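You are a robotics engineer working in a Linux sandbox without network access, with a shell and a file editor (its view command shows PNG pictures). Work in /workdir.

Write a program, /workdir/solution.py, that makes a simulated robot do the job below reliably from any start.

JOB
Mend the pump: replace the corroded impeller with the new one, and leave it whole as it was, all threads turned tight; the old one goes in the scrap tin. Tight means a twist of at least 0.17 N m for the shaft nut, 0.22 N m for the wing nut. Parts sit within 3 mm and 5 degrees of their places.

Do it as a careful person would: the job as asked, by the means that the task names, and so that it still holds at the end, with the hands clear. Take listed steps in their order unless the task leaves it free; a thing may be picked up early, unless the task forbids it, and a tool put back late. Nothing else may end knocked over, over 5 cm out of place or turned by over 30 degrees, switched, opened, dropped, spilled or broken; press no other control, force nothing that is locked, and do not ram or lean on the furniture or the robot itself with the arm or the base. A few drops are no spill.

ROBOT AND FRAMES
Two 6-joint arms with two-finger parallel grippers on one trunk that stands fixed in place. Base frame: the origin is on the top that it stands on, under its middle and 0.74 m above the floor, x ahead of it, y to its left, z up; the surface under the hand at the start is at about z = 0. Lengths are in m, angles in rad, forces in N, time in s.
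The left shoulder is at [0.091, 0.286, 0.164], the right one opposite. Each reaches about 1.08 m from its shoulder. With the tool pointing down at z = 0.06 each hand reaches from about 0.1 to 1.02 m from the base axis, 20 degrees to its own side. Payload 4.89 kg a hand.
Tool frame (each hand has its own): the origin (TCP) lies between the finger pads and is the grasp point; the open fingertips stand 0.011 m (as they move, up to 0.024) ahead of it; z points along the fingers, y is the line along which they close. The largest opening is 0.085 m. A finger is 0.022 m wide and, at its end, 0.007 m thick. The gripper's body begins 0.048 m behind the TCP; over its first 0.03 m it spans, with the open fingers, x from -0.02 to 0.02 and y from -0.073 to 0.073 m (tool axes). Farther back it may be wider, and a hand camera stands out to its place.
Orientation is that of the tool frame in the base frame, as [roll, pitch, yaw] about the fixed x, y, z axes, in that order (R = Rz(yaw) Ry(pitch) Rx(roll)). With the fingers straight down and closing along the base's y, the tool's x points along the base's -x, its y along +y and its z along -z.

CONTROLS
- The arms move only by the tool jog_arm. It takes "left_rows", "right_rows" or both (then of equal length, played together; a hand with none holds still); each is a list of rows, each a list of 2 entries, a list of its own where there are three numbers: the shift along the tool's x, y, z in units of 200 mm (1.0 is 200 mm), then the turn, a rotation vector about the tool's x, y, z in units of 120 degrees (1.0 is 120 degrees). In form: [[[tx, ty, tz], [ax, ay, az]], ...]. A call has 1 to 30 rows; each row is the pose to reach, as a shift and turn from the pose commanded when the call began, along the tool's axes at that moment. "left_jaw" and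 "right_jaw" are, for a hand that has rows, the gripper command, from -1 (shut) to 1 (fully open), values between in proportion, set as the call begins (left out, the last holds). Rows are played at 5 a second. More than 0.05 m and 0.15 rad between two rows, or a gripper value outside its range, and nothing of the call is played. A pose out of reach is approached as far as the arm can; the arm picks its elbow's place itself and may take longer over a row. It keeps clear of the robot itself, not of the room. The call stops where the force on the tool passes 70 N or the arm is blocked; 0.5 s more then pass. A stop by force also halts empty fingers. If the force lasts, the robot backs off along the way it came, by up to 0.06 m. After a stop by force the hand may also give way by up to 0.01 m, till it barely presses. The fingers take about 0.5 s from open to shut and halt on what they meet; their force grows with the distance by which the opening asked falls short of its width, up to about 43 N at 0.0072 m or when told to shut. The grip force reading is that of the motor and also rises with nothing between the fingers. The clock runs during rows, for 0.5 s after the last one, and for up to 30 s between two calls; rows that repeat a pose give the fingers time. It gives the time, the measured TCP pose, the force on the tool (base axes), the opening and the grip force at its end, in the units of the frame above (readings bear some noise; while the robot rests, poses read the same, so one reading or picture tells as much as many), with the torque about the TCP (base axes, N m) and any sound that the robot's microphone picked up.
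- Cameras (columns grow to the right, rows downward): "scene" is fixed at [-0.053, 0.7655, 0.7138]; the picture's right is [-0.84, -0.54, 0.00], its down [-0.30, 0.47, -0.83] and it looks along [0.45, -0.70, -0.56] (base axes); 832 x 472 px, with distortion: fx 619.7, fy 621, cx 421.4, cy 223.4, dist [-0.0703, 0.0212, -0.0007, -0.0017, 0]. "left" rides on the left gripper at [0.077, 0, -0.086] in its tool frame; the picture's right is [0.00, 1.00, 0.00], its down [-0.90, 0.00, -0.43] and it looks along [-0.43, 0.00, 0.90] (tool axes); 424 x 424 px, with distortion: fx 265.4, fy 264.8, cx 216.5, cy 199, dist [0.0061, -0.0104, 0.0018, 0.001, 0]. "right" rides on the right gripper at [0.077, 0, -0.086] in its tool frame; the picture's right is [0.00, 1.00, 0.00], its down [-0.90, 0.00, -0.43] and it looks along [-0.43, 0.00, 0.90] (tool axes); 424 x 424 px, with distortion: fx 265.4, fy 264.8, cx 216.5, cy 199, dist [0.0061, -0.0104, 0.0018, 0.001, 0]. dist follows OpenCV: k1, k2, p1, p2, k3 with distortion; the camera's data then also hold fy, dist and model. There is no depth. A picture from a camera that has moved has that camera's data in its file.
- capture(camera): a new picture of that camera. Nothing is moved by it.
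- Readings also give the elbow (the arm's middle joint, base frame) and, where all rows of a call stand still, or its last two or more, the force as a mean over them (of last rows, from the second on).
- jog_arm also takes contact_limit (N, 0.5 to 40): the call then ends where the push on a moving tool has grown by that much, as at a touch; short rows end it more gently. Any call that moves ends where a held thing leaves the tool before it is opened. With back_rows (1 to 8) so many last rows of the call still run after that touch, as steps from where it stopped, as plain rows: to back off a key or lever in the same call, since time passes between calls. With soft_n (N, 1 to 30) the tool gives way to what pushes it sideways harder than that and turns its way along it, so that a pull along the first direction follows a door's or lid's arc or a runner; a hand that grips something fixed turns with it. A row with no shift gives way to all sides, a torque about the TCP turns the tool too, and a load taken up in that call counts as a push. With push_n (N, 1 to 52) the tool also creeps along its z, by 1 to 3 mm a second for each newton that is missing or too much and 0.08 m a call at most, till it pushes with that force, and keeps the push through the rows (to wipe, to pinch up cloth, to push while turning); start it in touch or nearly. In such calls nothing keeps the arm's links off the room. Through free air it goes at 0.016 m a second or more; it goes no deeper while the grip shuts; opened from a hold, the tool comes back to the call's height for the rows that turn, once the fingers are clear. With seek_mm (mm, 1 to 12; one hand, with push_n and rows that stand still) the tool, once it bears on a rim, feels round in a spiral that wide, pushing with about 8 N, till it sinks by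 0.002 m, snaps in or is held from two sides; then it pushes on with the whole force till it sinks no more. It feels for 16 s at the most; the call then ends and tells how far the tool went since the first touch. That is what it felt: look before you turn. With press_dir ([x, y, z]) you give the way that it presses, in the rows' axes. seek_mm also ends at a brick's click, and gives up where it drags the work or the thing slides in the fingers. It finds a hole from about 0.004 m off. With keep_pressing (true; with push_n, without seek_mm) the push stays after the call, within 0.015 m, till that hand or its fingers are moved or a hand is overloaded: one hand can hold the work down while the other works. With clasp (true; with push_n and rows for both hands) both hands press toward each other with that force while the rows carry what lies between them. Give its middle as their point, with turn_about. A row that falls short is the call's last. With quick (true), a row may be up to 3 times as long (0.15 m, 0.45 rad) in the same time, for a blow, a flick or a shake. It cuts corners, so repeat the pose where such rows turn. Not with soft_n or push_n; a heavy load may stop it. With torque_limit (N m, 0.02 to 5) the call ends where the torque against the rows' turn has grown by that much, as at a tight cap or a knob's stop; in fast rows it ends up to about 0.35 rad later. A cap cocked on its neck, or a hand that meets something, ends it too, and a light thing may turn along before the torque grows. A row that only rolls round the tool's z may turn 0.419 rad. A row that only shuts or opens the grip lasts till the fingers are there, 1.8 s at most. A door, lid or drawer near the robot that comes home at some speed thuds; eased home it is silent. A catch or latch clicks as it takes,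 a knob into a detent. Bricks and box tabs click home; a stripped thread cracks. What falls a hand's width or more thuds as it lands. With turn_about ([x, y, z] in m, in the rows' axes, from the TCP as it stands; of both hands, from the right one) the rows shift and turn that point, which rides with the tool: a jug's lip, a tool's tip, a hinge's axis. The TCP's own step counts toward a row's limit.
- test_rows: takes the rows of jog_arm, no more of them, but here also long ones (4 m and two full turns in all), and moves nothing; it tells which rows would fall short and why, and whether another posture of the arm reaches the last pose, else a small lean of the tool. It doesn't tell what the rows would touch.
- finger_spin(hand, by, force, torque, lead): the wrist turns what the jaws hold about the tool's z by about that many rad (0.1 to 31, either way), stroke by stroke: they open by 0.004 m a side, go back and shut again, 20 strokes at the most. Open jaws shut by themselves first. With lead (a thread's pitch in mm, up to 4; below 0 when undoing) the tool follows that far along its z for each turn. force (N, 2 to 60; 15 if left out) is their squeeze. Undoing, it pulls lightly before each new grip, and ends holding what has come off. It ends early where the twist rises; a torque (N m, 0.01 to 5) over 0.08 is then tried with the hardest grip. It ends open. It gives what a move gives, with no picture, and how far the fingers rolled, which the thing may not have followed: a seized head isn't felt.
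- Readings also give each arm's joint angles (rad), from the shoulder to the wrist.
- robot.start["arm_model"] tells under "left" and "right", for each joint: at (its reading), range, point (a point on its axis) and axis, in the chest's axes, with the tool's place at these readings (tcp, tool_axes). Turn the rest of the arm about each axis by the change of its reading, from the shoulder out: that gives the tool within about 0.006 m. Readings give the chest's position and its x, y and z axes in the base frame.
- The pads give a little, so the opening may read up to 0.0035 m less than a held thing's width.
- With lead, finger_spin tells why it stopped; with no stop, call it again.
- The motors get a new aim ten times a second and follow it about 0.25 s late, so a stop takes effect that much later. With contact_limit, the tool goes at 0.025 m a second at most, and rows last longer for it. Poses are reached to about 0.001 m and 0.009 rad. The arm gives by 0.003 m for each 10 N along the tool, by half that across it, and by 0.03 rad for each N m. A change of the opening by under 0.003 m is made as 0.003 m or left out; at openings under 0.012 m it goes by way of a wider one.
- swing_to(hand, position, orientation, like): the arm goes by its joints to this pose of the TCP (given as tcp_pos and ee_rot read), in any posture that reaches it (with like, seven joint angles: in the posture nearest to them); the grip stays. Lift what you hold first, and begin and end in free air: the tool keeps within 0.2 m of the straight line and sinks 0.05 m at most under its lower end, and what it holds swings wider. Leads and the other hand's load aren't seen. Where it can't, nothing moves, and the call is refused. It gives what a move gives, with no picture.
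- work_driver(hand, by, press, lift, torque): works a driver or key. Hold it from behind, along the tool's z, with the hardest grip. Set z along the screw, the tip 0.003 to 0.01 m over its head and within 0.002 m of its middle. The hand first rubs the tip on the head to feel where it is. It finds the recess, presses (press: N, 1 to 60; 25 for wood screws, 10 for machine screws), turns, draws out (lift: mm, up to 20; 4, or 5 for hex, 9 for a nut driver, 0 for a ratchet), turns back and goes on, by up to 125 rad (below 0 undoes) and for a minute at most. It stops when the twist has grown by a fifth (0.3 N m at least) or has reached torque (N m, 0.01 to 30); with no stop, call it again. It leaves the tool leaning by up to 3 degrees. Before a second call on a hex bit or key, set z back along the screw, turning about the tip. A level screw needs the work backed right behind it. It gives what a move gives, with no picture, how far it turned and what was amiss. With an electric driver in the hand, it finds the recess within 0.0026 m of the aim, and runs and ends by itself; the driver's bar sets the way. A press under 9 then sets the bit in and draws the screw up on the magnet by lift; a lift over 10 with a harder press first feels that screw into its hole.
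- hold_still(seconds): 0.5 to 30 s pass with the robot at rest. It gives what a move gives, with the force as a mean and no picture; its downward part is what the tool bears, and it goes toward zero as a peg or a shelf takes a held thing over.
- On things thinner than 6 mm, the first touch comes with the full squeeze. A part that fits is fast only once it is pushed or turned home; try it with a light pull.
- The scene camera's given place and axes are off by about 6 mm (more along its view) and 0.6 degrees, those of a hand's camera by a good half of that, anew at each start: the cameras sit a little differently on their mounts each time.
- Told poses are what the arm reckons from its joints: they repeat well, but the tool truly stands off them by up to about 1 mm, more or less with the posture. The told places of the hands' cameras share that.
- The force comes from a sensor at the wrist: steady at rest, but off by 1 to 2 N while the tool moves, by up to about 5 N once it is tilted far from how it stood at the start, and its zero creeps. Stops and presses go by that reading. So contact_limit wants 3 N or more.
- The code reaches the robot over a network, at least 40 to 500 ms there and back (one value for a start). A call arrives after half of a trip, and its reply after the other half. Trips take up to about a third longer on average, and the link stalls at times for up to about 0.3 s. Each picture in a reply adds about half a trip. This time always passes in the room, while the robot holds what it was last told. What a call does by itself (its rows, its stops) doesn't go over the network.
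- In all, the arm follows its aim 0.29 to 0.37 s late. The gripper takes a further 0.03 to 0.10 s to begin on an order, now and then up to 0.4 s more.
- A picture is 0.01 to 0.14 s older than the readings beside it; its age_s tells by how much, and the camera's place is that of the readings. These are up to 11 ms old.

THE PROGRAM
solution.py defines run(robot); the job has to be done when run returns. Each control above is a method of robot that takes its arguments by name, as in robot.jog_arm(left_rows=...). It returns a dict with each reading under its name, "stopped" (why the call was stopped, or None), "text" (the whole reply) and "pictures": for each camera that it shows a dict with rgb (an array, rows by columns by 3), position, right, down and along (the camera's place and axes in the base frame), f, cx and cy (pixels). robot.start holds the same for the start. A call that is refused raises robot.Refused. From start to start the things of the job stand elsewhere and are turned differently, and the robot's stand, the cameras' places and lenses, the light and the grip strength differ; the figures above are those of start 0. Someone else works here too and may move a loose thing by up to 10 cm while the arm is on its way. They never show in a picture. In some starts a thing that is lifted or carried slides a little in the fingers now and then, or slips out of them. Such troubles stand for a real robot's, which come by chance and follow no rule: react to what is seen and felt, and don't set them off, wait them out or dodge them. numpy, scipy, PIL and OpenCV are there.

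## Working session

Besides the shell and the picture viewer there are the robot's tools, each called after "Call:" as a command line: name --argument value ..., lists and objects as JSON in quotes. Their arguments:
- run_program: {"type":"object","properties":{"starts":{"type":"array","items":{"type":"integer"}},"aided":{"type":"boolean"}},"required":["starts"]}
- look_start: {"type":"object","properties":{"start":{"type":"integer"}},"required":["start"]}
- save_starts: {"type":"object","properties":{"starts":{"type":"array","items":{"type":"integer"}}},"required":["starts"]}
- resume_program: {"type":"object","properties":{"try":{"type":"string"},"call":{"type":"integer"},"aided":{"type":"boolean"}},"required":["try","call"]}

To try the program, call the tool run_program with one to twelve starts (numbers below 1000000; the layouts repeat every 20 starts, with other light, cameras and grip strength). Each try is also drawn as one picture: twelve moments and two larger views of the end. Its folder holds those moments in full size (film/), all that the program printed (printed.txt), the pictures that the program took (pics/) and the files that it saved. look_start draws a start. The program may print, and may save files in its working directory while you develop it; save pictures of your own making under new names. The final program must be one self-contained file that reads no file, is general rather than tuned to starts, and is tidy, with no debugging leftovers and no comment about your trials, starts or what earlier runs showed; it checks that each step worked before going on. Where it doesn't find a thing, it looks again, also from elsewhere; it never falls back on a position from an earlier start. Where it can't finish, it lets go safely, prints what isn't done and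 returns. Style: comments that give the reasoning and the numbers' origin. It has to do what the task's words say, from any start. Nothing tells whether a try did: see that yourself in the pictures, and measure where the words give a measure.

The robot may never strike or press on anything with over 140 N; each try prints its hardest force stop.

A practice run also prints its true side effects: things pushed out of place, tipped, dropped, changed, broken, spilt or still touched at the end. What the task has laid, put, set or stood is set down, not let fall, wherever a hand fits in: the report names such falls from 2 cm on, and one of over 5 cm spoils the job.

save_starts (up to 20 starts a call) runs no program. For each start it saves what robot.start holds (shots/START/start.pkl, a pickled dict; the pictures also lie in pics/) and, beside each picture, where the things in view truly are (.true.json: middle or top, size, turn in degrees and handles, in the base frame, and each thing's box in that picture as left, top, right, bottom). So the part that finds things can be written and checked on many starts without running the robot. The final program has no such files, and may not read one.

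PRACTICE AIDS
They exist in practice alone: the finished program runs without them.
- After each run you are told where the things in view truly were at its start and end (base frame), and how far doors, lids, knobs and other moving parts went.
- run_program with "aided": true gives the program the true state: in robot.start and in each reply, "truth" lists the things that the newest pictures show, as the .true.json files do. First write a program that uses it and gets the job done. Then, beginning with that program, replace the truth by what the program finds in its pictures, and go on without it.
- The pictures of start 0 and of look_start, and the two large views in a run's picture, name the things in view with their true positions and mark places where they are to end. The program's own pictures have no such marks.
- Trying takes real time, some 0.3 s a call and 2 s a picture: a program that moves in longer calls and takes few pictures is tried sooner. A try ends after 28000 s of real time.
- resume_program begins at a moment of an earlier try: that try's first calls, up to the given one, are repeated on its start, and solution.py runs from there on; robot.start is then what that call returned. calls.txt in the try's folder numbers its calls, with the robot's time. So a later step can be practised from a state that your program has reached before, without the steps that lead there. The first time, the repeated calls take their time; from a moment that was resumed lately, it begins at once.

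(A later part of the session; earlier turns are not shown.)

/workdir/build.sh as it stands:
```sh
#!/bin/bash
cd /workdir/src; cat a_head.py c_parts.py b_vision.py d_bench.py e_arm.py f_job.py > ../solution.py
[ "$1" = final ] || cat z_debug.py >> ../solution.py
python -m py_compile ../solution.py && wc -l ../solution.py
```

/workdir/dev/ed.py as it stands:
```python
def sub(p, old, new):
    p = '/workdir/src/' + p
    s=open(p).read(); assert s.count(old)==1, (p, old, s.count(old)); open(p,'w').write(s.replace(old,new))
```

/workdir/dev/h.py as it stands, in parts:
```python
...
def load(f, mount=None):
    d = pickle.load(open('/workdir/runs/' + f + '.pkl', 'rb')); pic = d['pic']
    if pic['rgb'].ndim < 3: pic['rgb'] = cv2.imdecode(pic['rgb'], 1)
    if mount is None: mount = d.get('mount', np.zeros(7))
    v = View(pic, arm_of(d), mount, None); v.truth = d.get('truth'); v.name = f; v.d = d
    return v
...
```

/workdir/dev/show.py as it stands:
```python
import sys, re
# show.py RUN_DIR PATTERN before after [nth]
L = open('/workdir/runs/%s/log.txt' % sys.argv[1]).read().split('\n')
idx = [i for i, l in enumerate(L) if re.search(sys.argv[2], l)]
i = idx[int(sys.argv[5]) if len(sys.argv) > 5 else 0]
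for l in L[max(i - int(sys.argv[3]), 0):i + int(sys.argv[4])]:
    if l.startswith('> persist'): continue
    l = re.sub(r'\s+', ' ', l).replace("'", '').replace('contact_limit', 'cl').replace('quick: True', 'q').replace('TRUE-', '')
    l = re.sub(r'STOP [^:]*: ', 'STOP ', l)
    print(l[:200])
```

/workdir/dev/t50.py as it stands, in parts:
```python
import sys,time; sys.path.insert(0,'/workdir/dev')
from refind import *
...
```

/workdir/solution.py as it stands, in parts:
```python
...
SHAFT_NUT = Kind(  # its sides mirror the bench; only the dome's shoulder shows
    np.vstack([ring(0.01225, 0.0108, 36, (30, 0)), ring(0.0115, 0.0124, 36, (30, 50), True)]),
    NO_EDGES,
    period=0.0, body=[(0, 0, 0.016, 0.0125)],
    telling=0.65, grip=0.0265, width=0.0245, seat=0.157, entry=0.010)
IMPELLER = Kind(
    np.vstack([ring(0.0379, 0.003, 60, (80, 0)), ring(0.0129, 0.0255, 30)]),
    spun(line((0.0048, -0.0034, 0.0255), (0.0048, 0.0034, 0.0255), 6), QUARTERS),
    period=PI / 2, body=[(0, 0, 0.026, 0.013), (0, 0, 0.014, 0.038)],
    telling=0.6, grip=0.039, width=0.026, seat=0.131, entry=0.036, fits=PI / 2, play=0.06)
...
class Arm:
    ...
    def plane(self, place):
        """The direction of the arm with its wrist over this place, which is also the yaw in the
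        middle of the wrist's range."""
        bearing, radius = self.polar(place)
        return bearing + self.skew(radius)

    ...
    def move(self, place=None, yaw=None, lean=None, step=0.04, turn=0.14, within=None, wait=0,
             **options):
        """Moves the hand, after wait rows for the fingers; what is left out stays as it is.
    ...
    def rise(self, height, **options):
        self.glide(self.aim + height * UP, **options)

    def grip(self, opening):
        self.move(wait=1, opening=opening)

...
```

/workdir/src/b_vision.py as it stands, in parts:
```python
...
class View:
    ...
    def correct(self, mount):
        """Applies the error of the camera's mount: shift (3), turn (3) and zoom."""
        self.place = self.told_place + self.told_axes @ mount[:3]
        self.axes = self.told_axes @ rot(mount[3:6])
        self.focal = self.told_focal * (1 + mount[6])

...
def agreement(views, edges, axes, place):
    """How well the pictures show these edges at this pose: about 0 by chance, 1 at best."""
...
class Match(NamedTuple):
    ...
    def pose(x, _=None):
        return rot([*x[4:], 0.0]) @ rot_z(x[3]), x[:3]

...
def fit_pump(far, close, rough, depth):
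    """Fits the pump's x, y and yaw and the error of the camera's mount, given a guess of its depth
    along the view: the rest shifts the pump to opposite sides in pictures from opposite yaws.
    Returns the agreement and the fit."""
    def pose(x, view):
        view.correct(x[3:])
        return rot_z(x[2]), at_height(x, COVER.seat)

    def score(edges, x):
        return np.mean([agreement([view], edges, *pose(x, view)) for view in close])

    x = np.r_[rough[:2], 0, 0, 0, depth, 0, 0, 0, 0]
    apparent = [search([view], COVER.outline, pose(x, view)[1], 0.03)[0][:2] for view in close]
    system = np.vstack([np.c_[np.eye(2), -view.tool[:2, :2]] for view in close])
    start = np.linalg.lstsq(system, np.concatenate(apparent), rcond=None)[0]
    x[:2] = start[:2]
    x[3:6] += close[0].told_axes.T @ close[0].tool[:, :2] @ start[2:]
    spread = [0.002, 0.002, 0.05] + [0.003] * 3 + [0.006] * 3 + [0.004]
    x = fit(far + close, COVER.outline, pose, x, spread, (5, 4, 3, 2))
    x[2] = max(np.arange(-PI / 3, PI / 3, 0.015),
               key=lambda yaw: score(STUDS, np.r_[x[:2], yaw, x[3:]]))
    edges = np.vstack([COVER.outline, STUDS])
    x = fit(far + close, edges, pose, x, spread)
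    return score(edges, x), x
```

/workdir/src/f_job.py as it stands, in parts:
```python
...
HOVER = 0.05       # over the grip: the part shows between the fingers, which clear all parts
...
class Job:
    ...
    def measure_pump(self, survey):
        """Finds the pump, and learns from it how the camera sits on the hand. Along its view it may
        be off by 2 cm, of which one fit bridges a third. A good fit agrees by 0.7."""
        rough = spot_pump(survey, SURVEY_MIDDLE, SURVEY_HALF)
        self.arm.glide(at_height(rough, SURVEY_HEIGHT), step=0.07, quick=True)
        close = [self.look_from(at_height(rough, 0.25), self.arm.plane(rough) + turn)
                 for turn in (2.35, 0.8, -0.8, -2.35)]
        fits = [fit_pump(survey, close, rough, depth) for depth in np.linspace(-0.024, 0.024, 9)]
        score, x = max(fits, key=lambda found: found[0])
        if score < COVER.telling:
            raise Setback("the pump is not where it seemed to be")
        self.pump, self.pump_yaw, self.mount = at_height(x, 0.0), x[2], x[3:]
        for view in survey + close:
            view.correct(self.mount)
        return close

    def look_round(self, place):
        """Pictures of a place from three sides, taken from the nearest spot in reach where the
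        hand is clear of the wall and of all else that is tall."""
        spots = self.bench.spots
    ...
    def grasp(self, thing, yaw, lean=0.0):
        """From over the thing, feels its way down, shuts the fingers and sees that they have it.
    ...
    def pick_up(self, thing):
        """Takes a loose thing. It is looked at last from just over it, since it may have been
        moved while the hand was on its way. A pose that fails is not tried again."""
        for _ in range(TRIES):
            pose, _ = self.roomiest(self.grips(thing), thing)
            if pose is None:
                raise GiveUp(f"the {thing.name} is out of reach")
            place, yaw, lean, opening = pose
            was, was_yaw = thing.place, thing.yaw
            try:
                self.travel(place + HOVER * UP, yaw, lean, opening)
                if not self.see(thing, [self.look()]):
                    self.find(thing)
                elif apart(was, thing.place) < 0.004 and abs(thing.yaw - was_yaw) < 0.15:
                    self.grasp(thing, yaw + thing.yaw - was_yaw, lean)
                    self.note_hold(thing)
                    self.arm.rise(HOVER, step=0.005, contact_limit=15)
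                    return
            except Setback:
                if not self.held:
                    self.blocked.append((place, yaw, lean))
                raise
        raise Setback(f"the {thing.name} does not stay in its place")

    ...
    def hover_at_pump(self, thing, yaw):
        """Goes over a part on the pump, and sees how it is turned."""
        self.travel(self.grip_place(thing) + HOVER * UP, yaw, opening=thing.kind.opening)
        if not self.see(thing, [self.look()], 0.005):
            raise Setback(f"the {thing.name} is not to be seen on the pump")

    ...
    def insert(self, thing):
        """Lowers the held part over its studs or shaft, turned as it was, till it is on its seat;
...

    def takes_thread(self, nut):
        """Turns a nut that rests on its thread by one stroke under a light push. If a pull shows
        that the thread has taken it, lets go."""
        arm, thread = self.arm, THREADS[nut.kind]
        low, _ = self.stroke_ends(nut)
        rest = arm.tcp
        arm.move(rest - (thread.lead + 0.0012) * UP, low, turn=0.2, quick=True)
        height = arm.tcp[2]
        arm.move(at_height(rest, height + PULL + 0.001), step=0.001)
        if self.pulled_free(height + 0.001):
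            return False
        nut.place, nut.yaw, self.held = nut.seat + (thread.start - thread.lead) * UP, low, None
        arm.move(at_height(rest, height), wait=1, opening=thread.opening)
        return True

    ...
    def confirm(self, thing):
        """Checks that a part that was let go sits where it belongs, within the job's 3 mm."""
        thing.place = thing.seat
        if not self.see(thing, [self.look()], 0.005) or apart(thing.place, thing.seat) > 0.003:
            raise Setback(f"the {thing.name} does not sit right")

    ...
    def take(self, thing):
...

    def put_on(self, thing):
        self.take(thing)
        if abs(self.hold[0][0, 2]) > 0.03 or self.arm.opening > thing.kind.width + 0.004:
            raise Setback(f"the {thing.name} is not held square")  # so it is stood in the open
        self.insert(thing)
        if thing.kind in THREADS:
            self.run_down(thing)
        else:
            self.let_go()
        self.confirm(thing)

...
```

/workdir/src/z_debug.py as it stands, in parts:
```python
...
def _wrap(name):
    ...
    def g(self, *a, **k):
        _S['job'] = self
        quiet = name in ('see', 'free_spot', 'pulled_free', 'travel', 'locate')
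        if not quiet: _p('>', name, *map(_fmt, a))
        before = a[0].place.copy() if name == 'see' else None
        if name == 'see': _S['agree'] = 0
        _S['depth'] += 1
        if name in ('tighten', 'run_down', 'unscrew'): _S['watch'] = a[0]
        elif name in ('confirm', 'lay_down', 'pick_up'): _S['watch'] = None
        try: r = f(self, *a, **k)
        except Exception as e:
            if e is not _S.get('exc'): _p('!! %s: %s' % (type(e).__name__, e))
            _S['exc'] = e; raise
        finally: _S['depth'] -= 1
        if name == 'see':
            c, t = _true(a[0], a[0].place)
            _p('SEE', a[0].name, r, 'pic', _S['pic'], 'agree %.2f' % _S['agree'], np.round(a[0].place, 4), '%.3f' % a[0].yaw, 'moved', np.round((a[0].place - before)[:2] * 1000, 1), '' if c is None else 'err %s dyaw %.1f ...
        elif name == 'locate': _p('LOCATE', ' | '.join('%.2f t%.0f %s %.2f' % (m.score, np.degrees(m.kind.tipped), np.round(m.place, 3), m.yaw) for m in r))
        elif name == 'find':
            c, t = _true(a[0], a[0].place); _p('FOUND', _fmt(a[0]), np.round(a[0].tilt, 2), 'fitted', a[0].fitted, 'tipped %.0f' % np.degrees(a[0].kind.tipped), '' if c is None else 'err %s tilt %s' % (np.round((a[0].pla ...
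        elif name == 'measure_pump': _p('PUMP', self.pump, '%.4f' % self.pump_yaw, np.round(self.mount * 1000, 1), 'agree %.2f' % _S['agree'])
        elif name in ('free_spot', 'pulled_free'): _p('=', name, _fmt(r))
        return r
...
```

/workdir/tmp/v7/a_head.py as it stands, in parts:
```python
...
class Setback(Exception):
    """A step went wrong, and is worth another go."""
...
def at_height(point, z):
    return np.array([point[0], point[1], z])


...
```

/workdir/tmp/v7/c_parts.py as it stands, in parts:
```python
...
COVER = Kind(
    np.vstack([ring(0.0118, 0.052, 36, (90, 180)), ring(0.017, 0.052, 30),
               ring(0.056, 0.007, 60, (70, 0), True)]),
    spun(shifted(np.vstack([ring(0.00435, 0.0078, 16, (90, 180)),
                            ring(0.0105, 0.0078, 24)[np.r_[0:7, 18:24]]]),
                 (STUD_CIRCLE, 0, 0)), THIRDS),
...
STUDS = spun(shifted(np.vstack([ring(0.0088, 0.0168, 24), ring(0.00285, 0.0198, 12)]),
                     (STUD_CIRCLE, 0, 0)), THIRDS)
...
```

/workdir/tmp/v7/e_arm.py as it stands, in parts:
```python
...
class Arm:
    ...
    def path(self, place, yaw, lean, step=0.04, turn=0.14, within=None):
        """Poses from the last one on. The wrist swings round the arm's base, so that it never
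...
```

```bash
cd /workdir && cat > /tmp/e2.py <<'EOF'
import sys; sys.path.insert(0,'/workdir/dev')
from ed import sub
sub('b_vision.py','''    def score(edges, x):
        return np.mean([agreement([view], edges, *pose(x, view)) for view in close])
''','''    def score(views, edges, x):
        poses = [pose(x, view) for view in views]
        return agreement(views, edges, *poses[0])
''')
sub('b_vision.py','key=lambda yaw: score(STUDS, np.r_[x[:2], yaw, x[3:]]))','key=lambda yaw: score(close, STUDS, np.r_[x[:2], yaw, x[3:]]))')
sub('b_vision.py','    return score(edges, x), x','    return score(far + close, edges, x), x')
sub('f_job.py','''        if score < COVER.telling:
            raise Setback("the pump is not where it seemed to be")
        self.pump, self.pump_yaw, self.mount = at_height(x, 0.0), x[2], x[3:]
        for view in survey + close:
            view.correct(self.mount)
        return close
''','''        for view in survey + close:
            view.correct(x[3:])
        if score < COVER.telling:
            raise Setback("the pump is not where it seemed to be")
        self.pump, self.pump_yaw, self.mount = at_height(x, 0.0), x[2], x[3:]
        return close
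''')
EOF
python /tmp/e2.py && ./build.sh && sed -i 's/jobs=\[(.026_start10.,0)\]+\[(r,k+1) for k,r in enumerate(runs)\]/jobs=[("026_start10",0),("025_start127",72)]+[(r,k+101) for k,r in enumerate(runs)]/' dev/t50.py && time python dev/t50.py; python dev/show.py 026_start19 "has slid" 14 12 | cut -c1-210
```

```text
1638 ../solution.py
87
026_start10 0 vote 5.1/0.4 rough 5 score 0.73 n4 pump 0.8 yaw -0.001 [  0.3  -3.1 -14.5] zoom 1.8 [  5.6  -0.4 -15.5] 4.6s
margin
026_start11 142 vote 3.9/0.5 rough 4 score 0.72 n5 pump 0.0 yaw 0.000 [ 0. -0. -0.] zoom -0.2 [-1.1 -3.1  4.5] 4.7s
020_start111 138 vote 4.0/0.3 rough 7 score 0.74 n5 pump 0.1 yaw 0.002 [ 0.  -0.1 -0. ] zoom 2.4 [-4.9 -1.1 -8.9] 4.8s
026_start12 143 vote 4.0/0.3 rough 4 score 0.73 n6 pump 0.1 yaw -0.000 [ 0.  0. -0.] zoom 2.7 [-4.2  6.3  2.5] 4.8s
026_start17 145 vote 4.2/0.5 rough 4 score 0.71 n4 pump 0.0 yaw -0.000 [ 0. -0. -0.] zoom -2.0 [ -4.4  -1.1 -11.1] 4.8s
score
023_start23 102 vote 4.6/0.5 rough 4 score 0.67 n4 pump 0.0 yaw 0.001 [-0.   0.1 -0.1] zoom -0.2 [-1.   7.9  7.6] 4.5s
025_start127 172 vote 4.7/0.5 rough 3 score 0.68 n5 pump 0.0 yaw -0.000 [ 0.  0. -0.] zoom 1.7 [-0.9 -2.2  6.6] 4.1s
025_start127 72 vote 4.6/0.5 rough 1 score 0.68 n4 pump 0.0 yaw -0.000 [-0.  0. -0.] zoom 1.7 [-2.5 -0.   3.6] 4.5s
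024_start121 166 vote 6.2/0.3 rough 1 score 0.68 n5 pump 0.1 yaw -0.001 [0. 0. 0.] zoom -2.9 [-3.9  2.1  9. ] 4.7s
n
026_start10 0 vote 5.1/0.4 rough 5 score 0.73 n4 pump 0.8 yaw -0.001 [  0.3  -3.1 -14.5] zoom 1.8 [  5.6  -0.4 -15.5] 4.6s
025_start127 72 vote 4.6/0.5 rough 1 score 0.68 n4 pump 0.0 yaw -0.000 [-0.  0. -0.] zoom 1.7 [-2.5 -0.   3.6] 4.5s
023_start23 102 vote 4.6/0.5 rough 4 score 0.67 n4 pump 0.0 yaw 0.001 [-0.   0.1 -0.1] zoom -0.2 [-1.   7.9  7.6] 4.5s
023_start28 103 vote 6.3/0.5 rough 2 score 0.71 n4 pump 0.1 yaw -0.001 [0. 0. 0.] zoom -4.5 [ 0.8 -1.9  3.6] 4.8s
rough
020_start111 138 vote 4.0/0.3 rough 7 score 0.74 n5 pump 0.1 yaw 0.002 [ 0.  -0.1 -0. ] zoom 2.4 [-4.9 -1.1 -8.9] 4.8s
026_start19 146 vote 4.7/0.4 rough 7 score 0.70 n5 pump 0.0 yaw -0.001 [-0.  -0.1 -0.1] zoom 2.1 [ 1.9  2.8 -1.4] 4.7s
017_start60 107 vote 4.6/0.4 rough 7 score 0.69 n5 pump 0.0 yaw 0.001 [-0.  -0.  -0.2] zoom -1.9 [-1.8 -6.8  2. ] 4.3s
020_start109 136 vote 4.8/0.7 rough 7 score 0.71 n4 pump 0.0 yaw 0.000 [ 0.  -0.1 -0.1] zoom -0.3 [-1.1 -7.6 15.4] 5.0s
mount
026_start10 0 vote 5.1/0.4 rough 5 score 0.73 n4 pump 0.8 yaw -0.001 [  0.3  -3.1 -14.5] zoom 1.8 [  5.6  -0.4 -15.5] 4.6s
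026_start10 182 vote 5.3/0.4 rough 3 score 0.73 n5 pump 0.8 yaw -0.001 [  0.3  -3.  -14.5] zoom 1.9 [ 3.8  3.  -5.9] 4.3s
018_start93 126 vote 4.9/0.3 rough 3 score 0.73 n5 pump 0.0 yaw -0.001 [-0.1 -0.  -0.3] zoom 3.3 [-0.8 -0.7 11. ] 4.6s
026_start5 184 vote 5.6/0.3 rough 1 score 0.72 n6 pump 0.0 yaw -0.000 [-0.1 -0.1 -0.3] zoom 3.3 [-2.7  7.4  2.7] 4.7s
pump
026_start10 182 vote 5.3/0.4 rough 3 score 0.73 n5 pump 0.8 yaw -0.001 [  0.3  -3.  -14.5] zoom 1.9 [ 3.8  3.  -5.9] 4.3s
026_start10 0 vote 5.1/0.4 rough 5 score 0.73 n4 pump 0.8 yaw -0.001 [  0.3  -3.1 -14.5] zoom 1.8 [  5.6  -0.4 -15.5] 4.6s
018_start87 122 vote 5.8/0.4 rough 4 score 0.71 n5 pump 0.1 yaw -0.000 [-0.  -0.  -0.2] zoom 2.8 [-6.5 -1.3 -0.1] 4.8s
020_start103 130 vote 5.3/0.5 rough 2 score 0.71 n5 pump 0.1 yaw -0.001 [-0.  0. -0.] zoom -0.7 [-1.6 -1.  -7.3] 5.1s
> grasp <new impeller [ 0.1261 -0.0119 0. ] -0.527> -3.9304 0.0000
#392 t=809.3 l r2 {} [ 0.1265 -0.012 0.0893] y2.348 F [-0.5 -0.7 0.5] Tz -0.02 w 0.04 g 0.1 
#393 t=812.1 l r11 {cl: 6} [ 0.126 -0.0118 0.0389] y2.357 F [-0.6 -0.3 0.7] Tz -0.01 w 0.04 g 0.0 
#394 t=813.4 l r3 {jaw: -1.0} [ 0.126 -0.0116 0.0391] y2.357 F [-0.8 -0.4 0.7] Tz 0.0 w 0.0255 g 35.1 
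#395 t=813.4 capture m-c [-0.1 0.3 0.1]
SEE new impeller True pic 395 agree 0.83 [ 0.1264 -0.0118 0. ] -0.526 moved [0.3 0.1] err [0.4 0.2 0. ] dyaw -0.1 tilt 0
#396 t=816.5 l r11 {cl: 15} [ 0.1257 -0.0115 0.0892] y2.357 F [-0.8 -0.5 -2.2] Tz -0.02 w 0.0255 g 35.0 IN-HAND [ 0.6 0.1 39.2] tilt 0 yaw 15
> insert <new impeller [ 0.1264 -0.0118 0. ] -0.526>
#397 t=818.4 l r6 {} [ 0.126 -0.0113 0.251 ] y2.357 F [-0.7 -0.7 -1.8] Tz -0.01 w 0.0255 g 35.5 IN-HAND [ 0.5 0.4 39. ] tilt 0 yaw 15
#398 t=824.5 l r27 {} [0.1898 0.1499 0.2516] y-0.405 F [-0.3 -0.9 -1.6] Tz 0.0 w 0.0255 g 35.1 IN-HAND [ 0.7 -0.4 42.6] tilt 0 yaw 12
#399 t=826.3 l r6 {cl: 8} [0.1906 0.1496 0.2314] y-0.407 F [-0.4 -0.4 -1.5] Tz 0.02 w 0.0255 g 34.5 IN-HAND [ 0.6 -0. 42.4] tilt 0 yaw 12
> check_hold
#400 t=826.3 capture m-c [ 0.2 -0.3 0.3]
SEE new impeller True pic 400 agree 0.69 [0.1883 0.1508 0.1923] 2.962 moved [-1.8 0.8] err [-1.7 0.8 3.3] dyaw 0.7 tilt 0
!! Setback: the new impeller has slid in the fingers
> recover <new impeller [0.1883 0.1508 0.1923] 2.962>
#401 t=829.4 l r11 {cl: 15} [0.1905 0.1497 0.2812] y-0.407 F [-0.6 -0.6 -2. ] Tz -0.03 w 0.0255 g 35.1 IN-HAND [ 0.5 -0.1 42.2] tilt 0 yaw 12
> lay_down
= free_spot [0.03 0.12 0. ]
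#402 t=832.7 l r13 {} [0.0282 0.1176 0.2809] y-1.980 F [-0.3 -0.7 -1.8] Tz 0.0 w 0.0255 g 35.2 IN-HAND [ 0.5 0.3 42.9] tilt 0 yaw 12
#403 t=834.6 l r6 {} [0.0288 0.1176 0.0893] y-1.980 F [-0.8 -0.1 -1.4] Tz -0.01 w 0.0255 g 34.8 IN-HAND [ 0.4 0. 42.3] tilt 0 yaw 12
> set_down [0.029 0.1177 0.0391] 0.0000
#404 t=837.1 l r9 {cl: 4} [0.0294 0.1175 0.0511] y-1.980 F [-0.7 -0.7 -1.3] Tz 0.0 w 0.0255 g 35.0 IN-HAND [ 0.6 0.4 42.1] tilt 0 yaw 12
#405 t=839.3 l r15 {cl: 3} [0.0294 0.1179 0.0429] y-1.980 F [-0.6 -0.7 -1.2] Tz -0.02 w 0.0255 g 34.5 STOP the force on the tool changed by as much IN-HAND [ 0.2 0.5 42.9] tilt 0 yaw 12
> let_go
#406 t=840.5 l r3 {jaw: -0.07} [0.0294 0.1178 0.0429] y-1.980 F [-0.6 -0.8 0.6] Tz -0.02 w 0.04 g 0.0 
real	3m36.439s
user	6m52.795s
sys	0m10.964s
```

```bash
cd /workdir && cat > dev/t52.py <<'EOF'
import pickle,glob,os,sys,numpy as np
def tape(p):
    with open(p,'rb') as fh:
        while True:
            try: yield pickle.load(fh)
            except EOFError: return
for d in sorted(glob.glob('/workdir/runs/0[12]*_start*')):
    if not os.path.exists(d+'/tape.pkl'): continue
    old=[];new=[]
    for k,(f,rep) in enumerate(tape(d+'/tape.pkl')):
        if k==8 and not rep.get('truth'): break
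        for t in rep.get('truth') or []:
            if 'foot_top_z' in t and abs(t['foot_top_z'][0]-0.131)<0.002:
                if t['name']=='corroded impeller': old.append(t['yaw'])
                if t['name']=='new impeller': new.append(t['yaw'])
    w=lambda L:[ (int((y+45)%90-45)) for i,y in enumerate(L) if i==0 or y!=L[i-1]]
    if old and new: print(os.path.basename(d), w(old)[:1], w(old)[-1:], w(new))
EOF
python dev/t52.py | cut -c1-150
```

```text
013_start20 [0] [0] [-3]
013_start22 [0] [0] [-1]
013_start25 [0] [0] [-1, 0]
013_start27 [0] [0] [0]
013_start29 [0] [0] [0]
013_start30 [0] [0] [1]
013_start34 [0] [0] [-1, -2]
013_start36 [0] [0] [-2]
014_start20 [0] [0] [2, 3]
014_start21 [0] [0] [0]
014_start23 [0] [0] [2]
014_start24 [0] [0] [1]
014_start26 [0] [0] [2]
014_start28 [0] [0] [1]
014_start31 [0] [0] [-6]
014_start33 [0] [0] [2]
014_start34 [0] [0] [3]
014_start35 [0] [0] [-1, 0]
014_start37 [0] [0] [-3]
016_start70 [0] [0] [0]
016_start72 [0] [0] [0]
017_start61 [0] [0] [-1]
017_start63 [0] [0] [1]
017_start65 [0] [0] [1]
017_start66 [0] [0] [1]
017_start68 [0] [0] [0]
017_start71 [0] [0] [1]
017_start74 [0] [0] [0]
017_start75 [0] [0] [1]
017_start77 [0] [0] [3]
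017_start78 [0] [0] [2]
017_start79 [0] [0] [0]
018_start80 [0] [0] [0]
018_start87 [0] [0] [-3, -2]
018_start89 [0] [0] [-1]
018_start91 [0] [0] [-2]
018_start93 [0] [0] [0, 0]
026_start0 [0] [-6] [-5, -1, -2, -7, -3, 1, 0, -7]
026_start1 [0] [-7] [-2, -1, -2, 0, 1, 0, -3, -2, 1, 2, 1, 0]
026_start12 [0] [-7] [-5, -4, -1, 1, 2, 0, 1, -2, 0, 1, -1, -7]
026_start17 [0] [2] [1, 0, -1, 0, 1, -2, -7]
026_start19 [0] [-7] [-5, -3, -2, 0]
026_start2 [0] [-6] [-5, -4, -3, -2, -7]
026_start3 [0] [3] [1, 2, 3, 2, -3, -2, -1]
026_start5 [0] [-3] [0, 2, -6, -5, -4, -3, -2]
026_start7 [0] [-7] [-6, -7, -5, -6]
026_start8 [0] [-7] [-5, -4, 0, 1, 0, 2, 3, -7, -6, -4, 0, 1, 0, -5, -6, -3, -1, 4, 5, -6, -4, -7]
```

```bash
cd /workdir && cat dev/x_house.py; grep -n "!!\|^> fish_out\|FOUND\|XH" runs/026_start11/log.txt | cut -c1-170 | tail -30; tail -3 runs/026_start11/printed.txt | cut -c1-300
```

```text
# ---- experiment: drop the shaft nut over the open housing; the program has to fetch it
def mend(job):
    parts, old, new = job.prepare(); arm = job.arm; nut = parts[5]
    for part in parts[:5]: job.persist(job.take_off, part)
    rng = np.random.default_rng(int(job.arm.eye[0] * 1e7) + int(job.pump[0] * 1e6))
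    def again(nut): job.take(nut); job.lay_down()
    def drop(nut):
        job.take(nut)
        spot = job.pump + rng.uniform(0.006, 0.04) * heading(rng.uniform(-PI, PI)) + rng.uniform(0.215, 0.25) * UP
        job.travel(spot, arm.plane(spot) + rng.uniform(-1.5, 1.5)); _p('DROP', nut.name, 'from', np.round(arm.tcp, 3), 'rel', np.round(arm.tcp - job.pump, 3)[:2])
        arm.grip(0.05); job.follow_hold(); job.held = None; arm.rise(HOVER); job.look()
        _p('LANDED', np.round(_true(nut, nut.place)[0] - job.pump, 3) if _true(nut, nut.place)[1] else None, _true(nut, nut.place)[1])
    for k in range(3):
        if k == 1:
            job.persist(job.throw_out, old); new.seat, new.seat_yaw = old.seat, old.seat_yaw; job.persist(job.put_on, new)
        job.persist(drop, nut)
        try: job.recover(nut)
        except Setback as e: _p('CYCLE setback', e); job.persist(lambda nut: job.recover(nut), nut)
        if nut.fitted or nut.place[2] > 0.1: job.persist(again, nut)
        _p('CYCLE done', _fmt(nut), _true(nut, nut.place)[1])
    job.persist(job.put_on, nut); job.persist(job.tighten, nut)
Job.mend = mend
243:!! Setback: stopped in row 13 (left hand): the held thing left the tool; the commanded pose is now the measured one
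267:FOUND <cover [ 0.2389 -0.2144  0.    ] -0.057> [-0.  0.] fitted False tipped 0 err [-0.2 -0.1  0. ] tilt 0
450:> fish_out <shaft nut [0.2045 0.1863 0.    ] -0.028>
456:!! Setback: the hand met something on its way
546:> fish_out <shaft nut [0.2045 0.1863 0.    ] -0.028>
552:!! Setback: stopped in row 5 (left hand): the held thing left the tool; the commanded pose is now the measured one
648:> fish_out <shaft nut [0.2045 0.1863 0.    ] -0.028>
654:!! Setback: stopped in row 5 (left hand): the held thing left the tool; the commanded pose is now the measured one
750:> fish_out <shaft nut [0.2045 0.1863 0.    ] -0.028>
756:!! Setback: the hand met something on its way
834:> fish_out <shaft nut [0.2045 0.1863 0.    ] -0.028>
840:!! Setback: the hand met something on its way
918:> fish_out <shaft nut [0.2045 0.1863 0.    ] -0.028>
924:!! Setback: the hand met something on its way
1011:> fish_out <shaft nut [0.2045 0.1863 0.    ] -0.028>
1017:!! Setback: stopped in row 5 (left hand): the held thing left the tool; the commanded pose is now the measured one
1114:> fish_out <shaft nut [0.2045 0.1863 0.    ] -0.028>
1120:!! Setback: the hand met something on its way
1208:> fish_out <shaft nut [0.2045 0.1863 0.    ] -0.028>
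1214:!! Setback: the hand met something on its way
1300:> fish_out <shaft nut [0.2045 0.1863 0.    ] -0.028>
1306:!! Setback: the hand met something on its way
1390:> fish_out <shaft nut [0.2045 0.1863 0.    ] -0.028>
1396:!! Setback: the hand met something on its way
1397:!! GiveUp: the hand met something on its way
Stopped: the hand met something on its way. Not done: finding the things.
t 1991.2 calls 1080
```

```bash
cd /workdir && python dev/show.py 026_start11 "> fish_out" 0 60 0 | cut -c1-200 | head -80
```

```text
> fish_out <shaft nut [0.2045 0.1863 0. ] -0.028>
#318 t=712.3 l r2 {} [0.1704 0.0303 0.2215] y-2.559 F [ 0.5 -0.4 -0.4] Tz 0.0 w 0.0851 g 0.1 NUT z 0.133 yaw -71
#319 t=714.3 l r6 {q, jaw: -0.06} [0.2304 0.1768 0.2209] y-1.967 F [ 0.3 -0.9 0. ] Tz 0.02 w 0.04 g 0.0 NUT z 0.133 yaw -71
#320 t=718.0 l r14 {cl: 4} [0.2305 0.1771 0.1708] y-1.967 F [ 0.9 -0.6 0.3] Tz 0.02 w 0.04 g 0.1 NUT z 0.133 yaw -71
#321 t=719.6 l r3 {jaw: -1.0} [0.2305 0.1769 0.1725] y-1.967 F [-1. -0.2 4.9] Tz 0.03 w 0.0223 g 38.7 NUT z 0.132 yaw -68
#322 t=720.9 l r12 {cl: 15} [0.2308 0.1764 0.1793] y-1.968 F [ 0.2 -0.6 10.8] Tz 0.01 w 0.0 g 29.1 STOP the force on the tool changed by as much NUT z 0.131 yaw -81
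!! Setback: the hand met something on its way
CYCLE setback the hand met something on its way
> recover <shaft nut [0.2045 0.1863 0. ] -0.028>
#323 t=723.2 l r3 {jaw: -0.09} [0.2308 0.1774 0.1753] y-1.967 F [ 0.5 -0.2 0.4] Tz 0.02 w 0.0389 g 0.0 NUT z 0.132 yaw -80
#324 t=725.0 l r5 {} [0.2308 0.1771 0.2253] y-1.967 F [ 0.9 -0.1 -0.2] Tz -0.01 w 0.0389 g 0.1 NUT z 0.132 yaw -80
> find <shaft nut [0.2045 0.1863 0. ] -0.028>
> look_round [0.2045 0.1863 0. ]
#325 t=726.5 l r3 {} [0.231 0.1763 0.2991] y-1.967 F [ 0.1 -0.5 0. ] Tz 0.0 w 0.0389 g 0.2 NUT z 0.132 yaw -80
#326 t=729.7 l r12 {q} [0.2106 0.1701 0.2995] y1.044 F [1.1 0. 0.3] Tz 0.03 w 0.0389 g 0.1 NUT z 0.132 yaw -80
#327 t=731.0 l r2 {q, jaw: 1.0} [0.2108 0.1699 0.3011] y1.044 F [ 0.7 -0.4 0.3] Tz 0.01 w 0.0849 g 0.1 NUT z 0.132 yaw -80
#328 t=731.0 capture m-c [ 0.8 -0.1 1.1]
#329 t=733.6 l r7 {q, jaw: 1.0} [0.2097 0.1697 0.2997] y-0.563 F [ 0.7 -0.2 0.4] Tz 0.0 w 0.0849 g 0.0 NUT z 0.132 yaw -80
#330 t=733.6 capture m-c [-0.3 -0.3 -0.3]
#331 t=736.2 l r7 {q, jaw: 1.0} [0.2096 0.1696 0.2999] y-2.163 F [ 0.8 -0.1 -0.3] Tz 0.01 w 0.0849 g 0.0 NUT z 0.132 yaw -80
#332 t=736.2 capture m-c [-0.4 -0.4 -0.1]
LOCATE 0.44 t0 [0.357 0.187 0.013] -0.03 | 0.30 t180 [0.359 0.184 0.002] -0.03 | 0.37 t0 [0.241 0.202 0.16 ] -0.03 | 0.14 t90 [ 0.24 0.046 -0. ] -0.13
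> look_round [0.3565 0.1868 0.0132]
#333 t=741.2 l r13 {q} [0.3502 0.1897 0.3 ] y1.297 F [ 0.2 -0.7 0.1] Tz -0.01 w 0.0849 g 0.0 NUT z 0.132 yaw -80
#334 t=742.5 l r2 {q, jaw: 1.0} [0.3501 0.1896 0.3001] y1.295 F [ 0.3 -0.8 0.2] Tz 0.0 w 0.0849 g 0.0 NUT z 0.132 yaw -80
#335 t=742.5 capture m-c [ 0.1 -0.4 0.1]
#336 t=745.1 l r7 {q, jaw: 1.0} [0.35 0.1895 0.3002] y-0.306 F [0.4 0.1 0.4] Tz 0.0 w 0.0849 g 0.2 NUT z 0.132 yaw -80
#337 t=745.1 capture m-c [-0. -0.5 0.2]
#338 t=747.8 l r7 {q, jaw: 1.0} [0.3498 0.19 0.3001] y-1.906 F [ 0.7 0.3 -0.1] Tz -0.01 w 0.0849 g 0.1 NUT z 0.132 yaw -80
#339 t=747.8 capture m-c [-0.2 0. 0.1]
LOCATE 0.33 t0 [0.396 0.194 0.002] -0.03 | 0.32 t0 [0.243 0.201 0.163] -0.03 | 0.15 t90 [0.33 0.219 0.003] 1.61 | 0.16 t180 [ 0.338 0.188 -0. ] -0.03
> look_round [0.3595 0.1838 0.002 ]
#340 t=751.7 l r12 {q} [0.3499 0.1901 0.2998] y1.297 F [0.6 0. 0.5] Tz 0.0 w 0.0849 g 0.0 NUT z 0.132 yaw -80
#341 t=753.1 l r3 {} [0.3497 0.1897 0.2403] y1.295 F [ 0.9 -0.3 0.2] Tz 0.02 w 0.0849 g 0.2 NUT z 0.132 yaw -80
#342 t=754.4 l r2 {q, jaw: 1.0} [0.3498 0.1897 0.2403] y1.295 F [1. 0.1 0.6] Tz 0.04 w 0.0849 g 0.1 NUT z 0.132 yaw -80
#343 t=754.4 capture m-c [-0.2 -0.3 0.3]
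#344 t=757.0 l r7 {q, jaw: 1.0} [0.3496 0.1896 0.24 ] y-0.304 F [ 0.4 -0.4 0.4] Tz 0.01 w 0.0849 g 0.0 NUT z 0.132 yaw -80
#345 t=757.0 capture m-c [-0.4 -0.4 0. ]
#346 t=759.6 l r7 {q, jaw: 1.0} [0.3501 0.1895 0.2401] y-1.908 F [ 0.6 -0.5 0.7] Tz 0.01 w 0.0849 g 0.0 NUT z 0.132 yaw -80
#347 t=759.6 capture m-c [ 0.1 -0.5 0.1]
LOCATE 0.30 t0 [0.242 0.201 0.156] -0.03 | 0.29 t0 [0.399 0.142 0.032] -0.03 | 0.20 t180 [ 0.345 0.191 -0. ] -0.03 | 0.15 t90 [0.33 0.217 0.001] 1.36
> look_round [ 0.2399 0.0458 -0. ]
#348 t=763.3 l r11 {q} [0.2401 0.05 0.2401] y0.810 F [ 1. -0.3 0.1] Tz -0.01 w 0.0849 g 0.1 NUT z 0.132 yaw -80
#349 t=764.5 l r2 {} [0.2404 0.0499 0.2006] y0.810 F [ 0.5 -0.1 0.2] Tz 0.02 w 0.0849 g 0.0 NUT z 0.132 yaw -80
#350 t=765.8 l r2 {q, jaw: 1.0} [0.2403 0.05 0.2006] y0.810 F [ 0.6 -0.2 0.2] Tz 0.02 w 0.0849 g 0.0 NUT z 0.132 yaw -80
#351 t=765.8 capture m-c [0.3 0. 0.6]
#352 t=768.4 l r7 {q, jaw: 1.0} [0.2402 0.0499 0.2005] y-0.788 F [ 0.7 -0.1 0.2] Tz 0.02 w 0.0849 g 0.2 NUT z 0.132 yaw -80
#353 t=768.4 capture m-c [ 0.2 -0.1 0.5]
#354 t=771.0 l r7 {q, jaw: 1.0} [0.2402 0.0497 0.2002] y-2.390 F [ 0.7 -0.4 0.6] Tz 0.03 w 0.0849 g 0.0 NUT z 0.132 yaw -80
#355 t=771.0 capture m-c [ 0.2 -0.3 0.2]
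LOCATE 0.31 t0 [0.279 0.028 0.012] -0.03 | 0.24 t180 [ 0.282 0.031 -0.001] -0.03 | 0.10 t90 [0.199 0.051 0.003] 0.01
#356 t=774.1 l r8 {} [0.2399 0.0499 0.46 ] y-2.388 F [ 0.6 -0.4 0. ] Tz 0.02 w 0.0849 g 0.0 NUT z 0.132 yaw -80
#357 t=776.8 l r9 {q} [0.3001 0.0999 0.4601] y-0.001 F [ 0.2 -0.3 -0.2] Tz 0.0 w 0.0849 g 0.1 NUT z 0.132 yaw -80
> survey
#358 t=778.0 l r2 {} [0.3 0.0999 0.4601] y-0.002 F [ 0.1 -0.5 0.2] Tz 0.01 w 0.0849 g 0.1 NUT z 0.132 yaw -80
#359 t=779.5 l r3 {q, jaw: 1.0} [0.3805 0.1202 0.4601] y-0.002 F [ 0.3 -0.3 0. ] Tz -0.01 w 0.0849 g 0.0 NUT z 0.132 yaw -80
#360 t=779.5 capture m-c [0.5 0.2 0.1]
#361 t=782.1 l r7 {q, jaw: 1.0} [0.3802 0.1202 0.46 ] y1.569 F [ 0.5 -0.3 0.4] Tz 0.02 w 0.0849 g 0.0 NUT z 0.132 yaw -80
#362 t=782.1 capture m-c [0.2 0.2 0. ]
```

```bash
cd /workdir && cat > /tmp/e3.py <<'EOF'
import sys; sys.path.insert(0,'/workdir/dev')
from ed import sub
sub('f_job.py','''            arm.rise(HOVER, step=0.005, contact_limit=15)
            if 0.012 < arm.opening < 0.032:
''','''            try:
                arm.rise(HOVER, step=0.005, contact_limit=15)
            except Setback:  # caught by its edge, it squeezes out; the next grip is nearer its axis
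                continue
            if 0.012 < arm.opening < 0.032:
''')
sub('f_job.py','''    def takes_thread(self, nut):
''','''    def centre(self, impeller):
        """Turns a seated impeller gently to both ends of its play on the shaft, which is more than
        the job's 5 degrees either way, and leaves it in the middle."""
        arm, ends = self.arm, []
        self.hover_at_pump(impeller, arm.plane(impeller.seat))
        self.grasp(impeller, arm.yaw)
        for way in (1, -1):
            arm.move(yaw=arm.yaw + 0.32 * way, turn=0.015, torque_limit=0.1)
            ends.append(arm.yaw)
        arm.move(yaw=np.mean(ends))
        arm.grip(IMPELLER.opening)
        arm.rise(HOVER, step=0.015)
        self.confirm(impeller)

    def takes_thread(self, nut):
''')
sub('f_job.py','''    def put_on(self, thing):
        self.take(thing)
''','''    def put_on(self, thing):
        if thing.kind is SHAFT_NUT and not thing.fitted:  # feeling for it turns the impeller too
            self.centre(next(part for part in self.things if part.kind is IMPELLER and part.fitted))
        self.take(thing)
''')
sub('z_debug.py',"if name in ('tighten', 'run_down', 'unscrew'):","if name in ('tighten', 'run_down', 'unscrew', 'centre'):")
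EOF
python /tmp/e3.py && ./build.sh && cat dev/x_house.py >> solution.py && awk 'length > 100 {print FILENAME": "FNR}' src/[a-f]*.py
```

```text
1657 ../solution.py
```

Call:
run_program --starts '[10,11,7,8]' --aided true

```text
start 10: the program ran to its end; ended at 1982 s after 908 calls; force stops 0; side effects: none; picture: runs/027_start10/film.png
truly, at the start (base frame, m): new impeller middle [0.358, 0.048, 0.013], turned 129.0 degrees; diffuser plate middle [0.24, 0.15, 0.162], turned -90.0 degrees; pump cover middle [0.254, 0.15, 0.181], turned -90.0 degrees; shaft nut middle [0.24, 0.15, 0.165], turned -90.0 degrees; wing nut middle [0.314, 0.15, 0.174], turned -90.0 degrees; wing nut middle [0.203, 0.214, 0.174], turned -90.0 degrees; wing nut middle [0.203, 0.086, 0.174], turned -90.0 degrees; scrap tin top [0.212, -0.011, 0.004], turned -14.0 degrees; leaflet middle [0.542, -0.071, 0.133], turned -85.0 degrees
truly, at the end (base frame, m): new impeller middle [0.24, 0.15, 0.144], turned 1.0 degrees; diffuser plate middle [0.361, -0.07, 0.014], turned -90.0 degrees; pump cover middle [0.455, 0.25, 0.026], turned -90.0 degrees; shaft nut middle [0.24, 0.15, 0.165], turned -4.0 degrees; wing nut middle [0.241, -0.21, 0.011], turned 95.0 degrees; corroded impeller middle [0.211, -0.012, 0.017], turned -4.0 degrees; scrap tin top [0.212, -0.011, 0.004], turned -14.0 degrees; scrap tin middle [0.212, -0.011, 0.015], turned -14.0 degrees
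The pump is mended.
t 1982.3 calls 908

start 11: the program ran to its end; ended at 2591 s after 1237 calls; force stops 0; side effects: none; picture: runs/027_start11/film.png
truly, at the start (base frame, m): new impeller middle [0.019, 0.112, 0.013], turned -23.0 degrees; diffuser plate middle [0.24, 0.2, 0.162], turned -90.0 degrees; pump cover middle [0.254, 0.2, 0.181], turned -90.0 degrees; shaft nut middle [0.24, 0.2, 0.165], turned -90.0 degrees; wing nut middle [0.314, 0.2, 0.174], turned -90.0 degrees; wing nut middle [0.203, 0.264, 0.174], turned -90.0 degrees; wing nut middle [0.203, 0.136, 0.174], turned -90.0 degrees; scrap tin top [0.226, -0.023, 0.004], turned 179.0 degrees; leaflet middle [0.475, 0.076, 0.133], turned -93.0 degrees; scrap tin middle [0.226, -0.023, 0.015], turned 179.0 degrees
truly, at the end (base frame, m): new impeller middle [0.24, 0.2, 0.144], turned 0.0 degrees; diffuser plate middle [0.351, 0.37, 0.014], turned -90.0 degrees; shaft nut middle [0.24, 0.2, 0.165], turned -99.0 degrees; wing nut middle [0.44, 0.361, 0.011], turned -83.0 degrees; corroded impeller middle [0.226, -0.023, 0.017], turned -97.0 degrees; scrap tin top [0.226, -0.023, 0.004], turned 179.0 degrees; leaflet middle [0.475, 0.076, 0.133], turned -93.0 degrees; scrap tin middle [0.226, -0.023, 0.015], turned 179.0 degrees
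The pump is mended.
t 2590.5 calls 1237

start 7: the program ran to its end; ended at 1264 s after 593 calls; force stops 0; side effects: none; picture: runs/027_start7/film.png
truly, at the start (base frame, m): new impeller middle [0.34, 0.016, 0.013], turned 142.0 degrees; diffuser plate middle [0.29, 0.15, 0.162], turned -90.0 degrees; pump cover middle [0.304, 0.15, 0.181], turned -90.0 degrees; shaft nut middle [0.29, 0.15, 0.165], turned -90.0 degrees; wing nut middle [0.364, 0.15, 0.174], turned -90.0 degrees; wing nut middle [0.253, 0.214, 0.174], turned -90.0 degrees; wing nut middle [0.253, 0.086, 0.174], turned -90.0 degrees; scrap tin top [0.225, -0.144, 0.004], turned -83.0 degrees; leaflet middle [0.545, -0.054, 0.133], turned -79.0 degrees
truly, at the end (base frame, m): new impeller middle [0.34, 0.016, 0.013], turned 142.0 degrees; diffuser plate middle [0.35, 0.389, 0.014], turned -90.0 degrees; pump cover middle [0.495, 0.279, 0.026], turned -90.0 degrees; shaft nut middle [0.411, 0.484, 0.013], turned -46.0 degrees; wing nut middle [0.489, 0.49, 0.011], turned 69.0 degrees; wing nut middle [0.62, 0.43, 0.011], turned 71.0 degrees; wing nut middle [0.48, 0.63, 0.011], turned 54.0 degrees; corroded impeller middle [0.29, 0.15, 0.144], turned -96.0 degrees; scrap tin top [0.225, -0.144, 0.004], turned -83.0 degrees
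Stopped: the shaft nut found no level place to rest. Not done: finding the things.
While standing back: the shaft nut found no level place to rest
While standing back: the shaft nut found no level place to rest
While standing back: the shaft nut found no level place to rest
While standing back: the shaft nut found no level place to rest
While standing back: the shaft nut found no level place to rest
t 1263.6 calls 593

start 8: the program ran to its end; ended at 2012 s after 982 calls; force stops 0; side effects: none; picture: runs/027_start8/film.png
truly, at the start (base frame, m): new impeller middle [0.301, -0.103, 0.013], turned -66.0 degrees; diffuser plate middle [0.29, 0.1, 0.162], turned -90.0 degrees; pump cover middle [0.304, 0.1, 0.181], turned -90.0 degrees; shaft nut middle [0.29, 0.1, 0.165], turned -90.0 degrees; wing nut middle [0.364, 0.1, 0.174], turned -90.0 degrees; wing nut middle [0.253, 0.164, 0.174], turned -90.0 degrees; wing nut middle [0.253, 0.036, 0.174], turned -90.0 degrees; scrap tin top [0.151, -0.061, 0.004], turned 97.0 degrees; leaflet middle [0.565, -0.03, 0.133], turned -74.0 degrees
truly, at the end (base frame, m): new impeller middle [0.29, 0.1, 0.144], turned 180.0 degrees; diffuser plate middle [0.232, -0.201, 0.014], turned -90.0 degrees; pump cover middle [0.435, 0.29, 0.026], turned -90.0 degrees; shaft nut middle [0.29, 0.1, 0.165], turned -45.0 degrees; wing nut middle [0.421, 0.5, 0.011], turned 61.0 degrees; wing nut middle [0.56, 0.49, 0.011], turned 44.0 degrees; corroded impeller middle [0.151, -0.06, 0.017], turned -129.0 degrees; scrap tin top [0.151, -0.061, 0.004], turned 97.0 degrees; leaflet middle [0.565, -0.03, 0.133], turned -74.0 degrees; scrap tin middle [0.151, -0.061, 0.015], turned 97.0 degrees
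The pump is mended.
t 2012.1 calls 982
```

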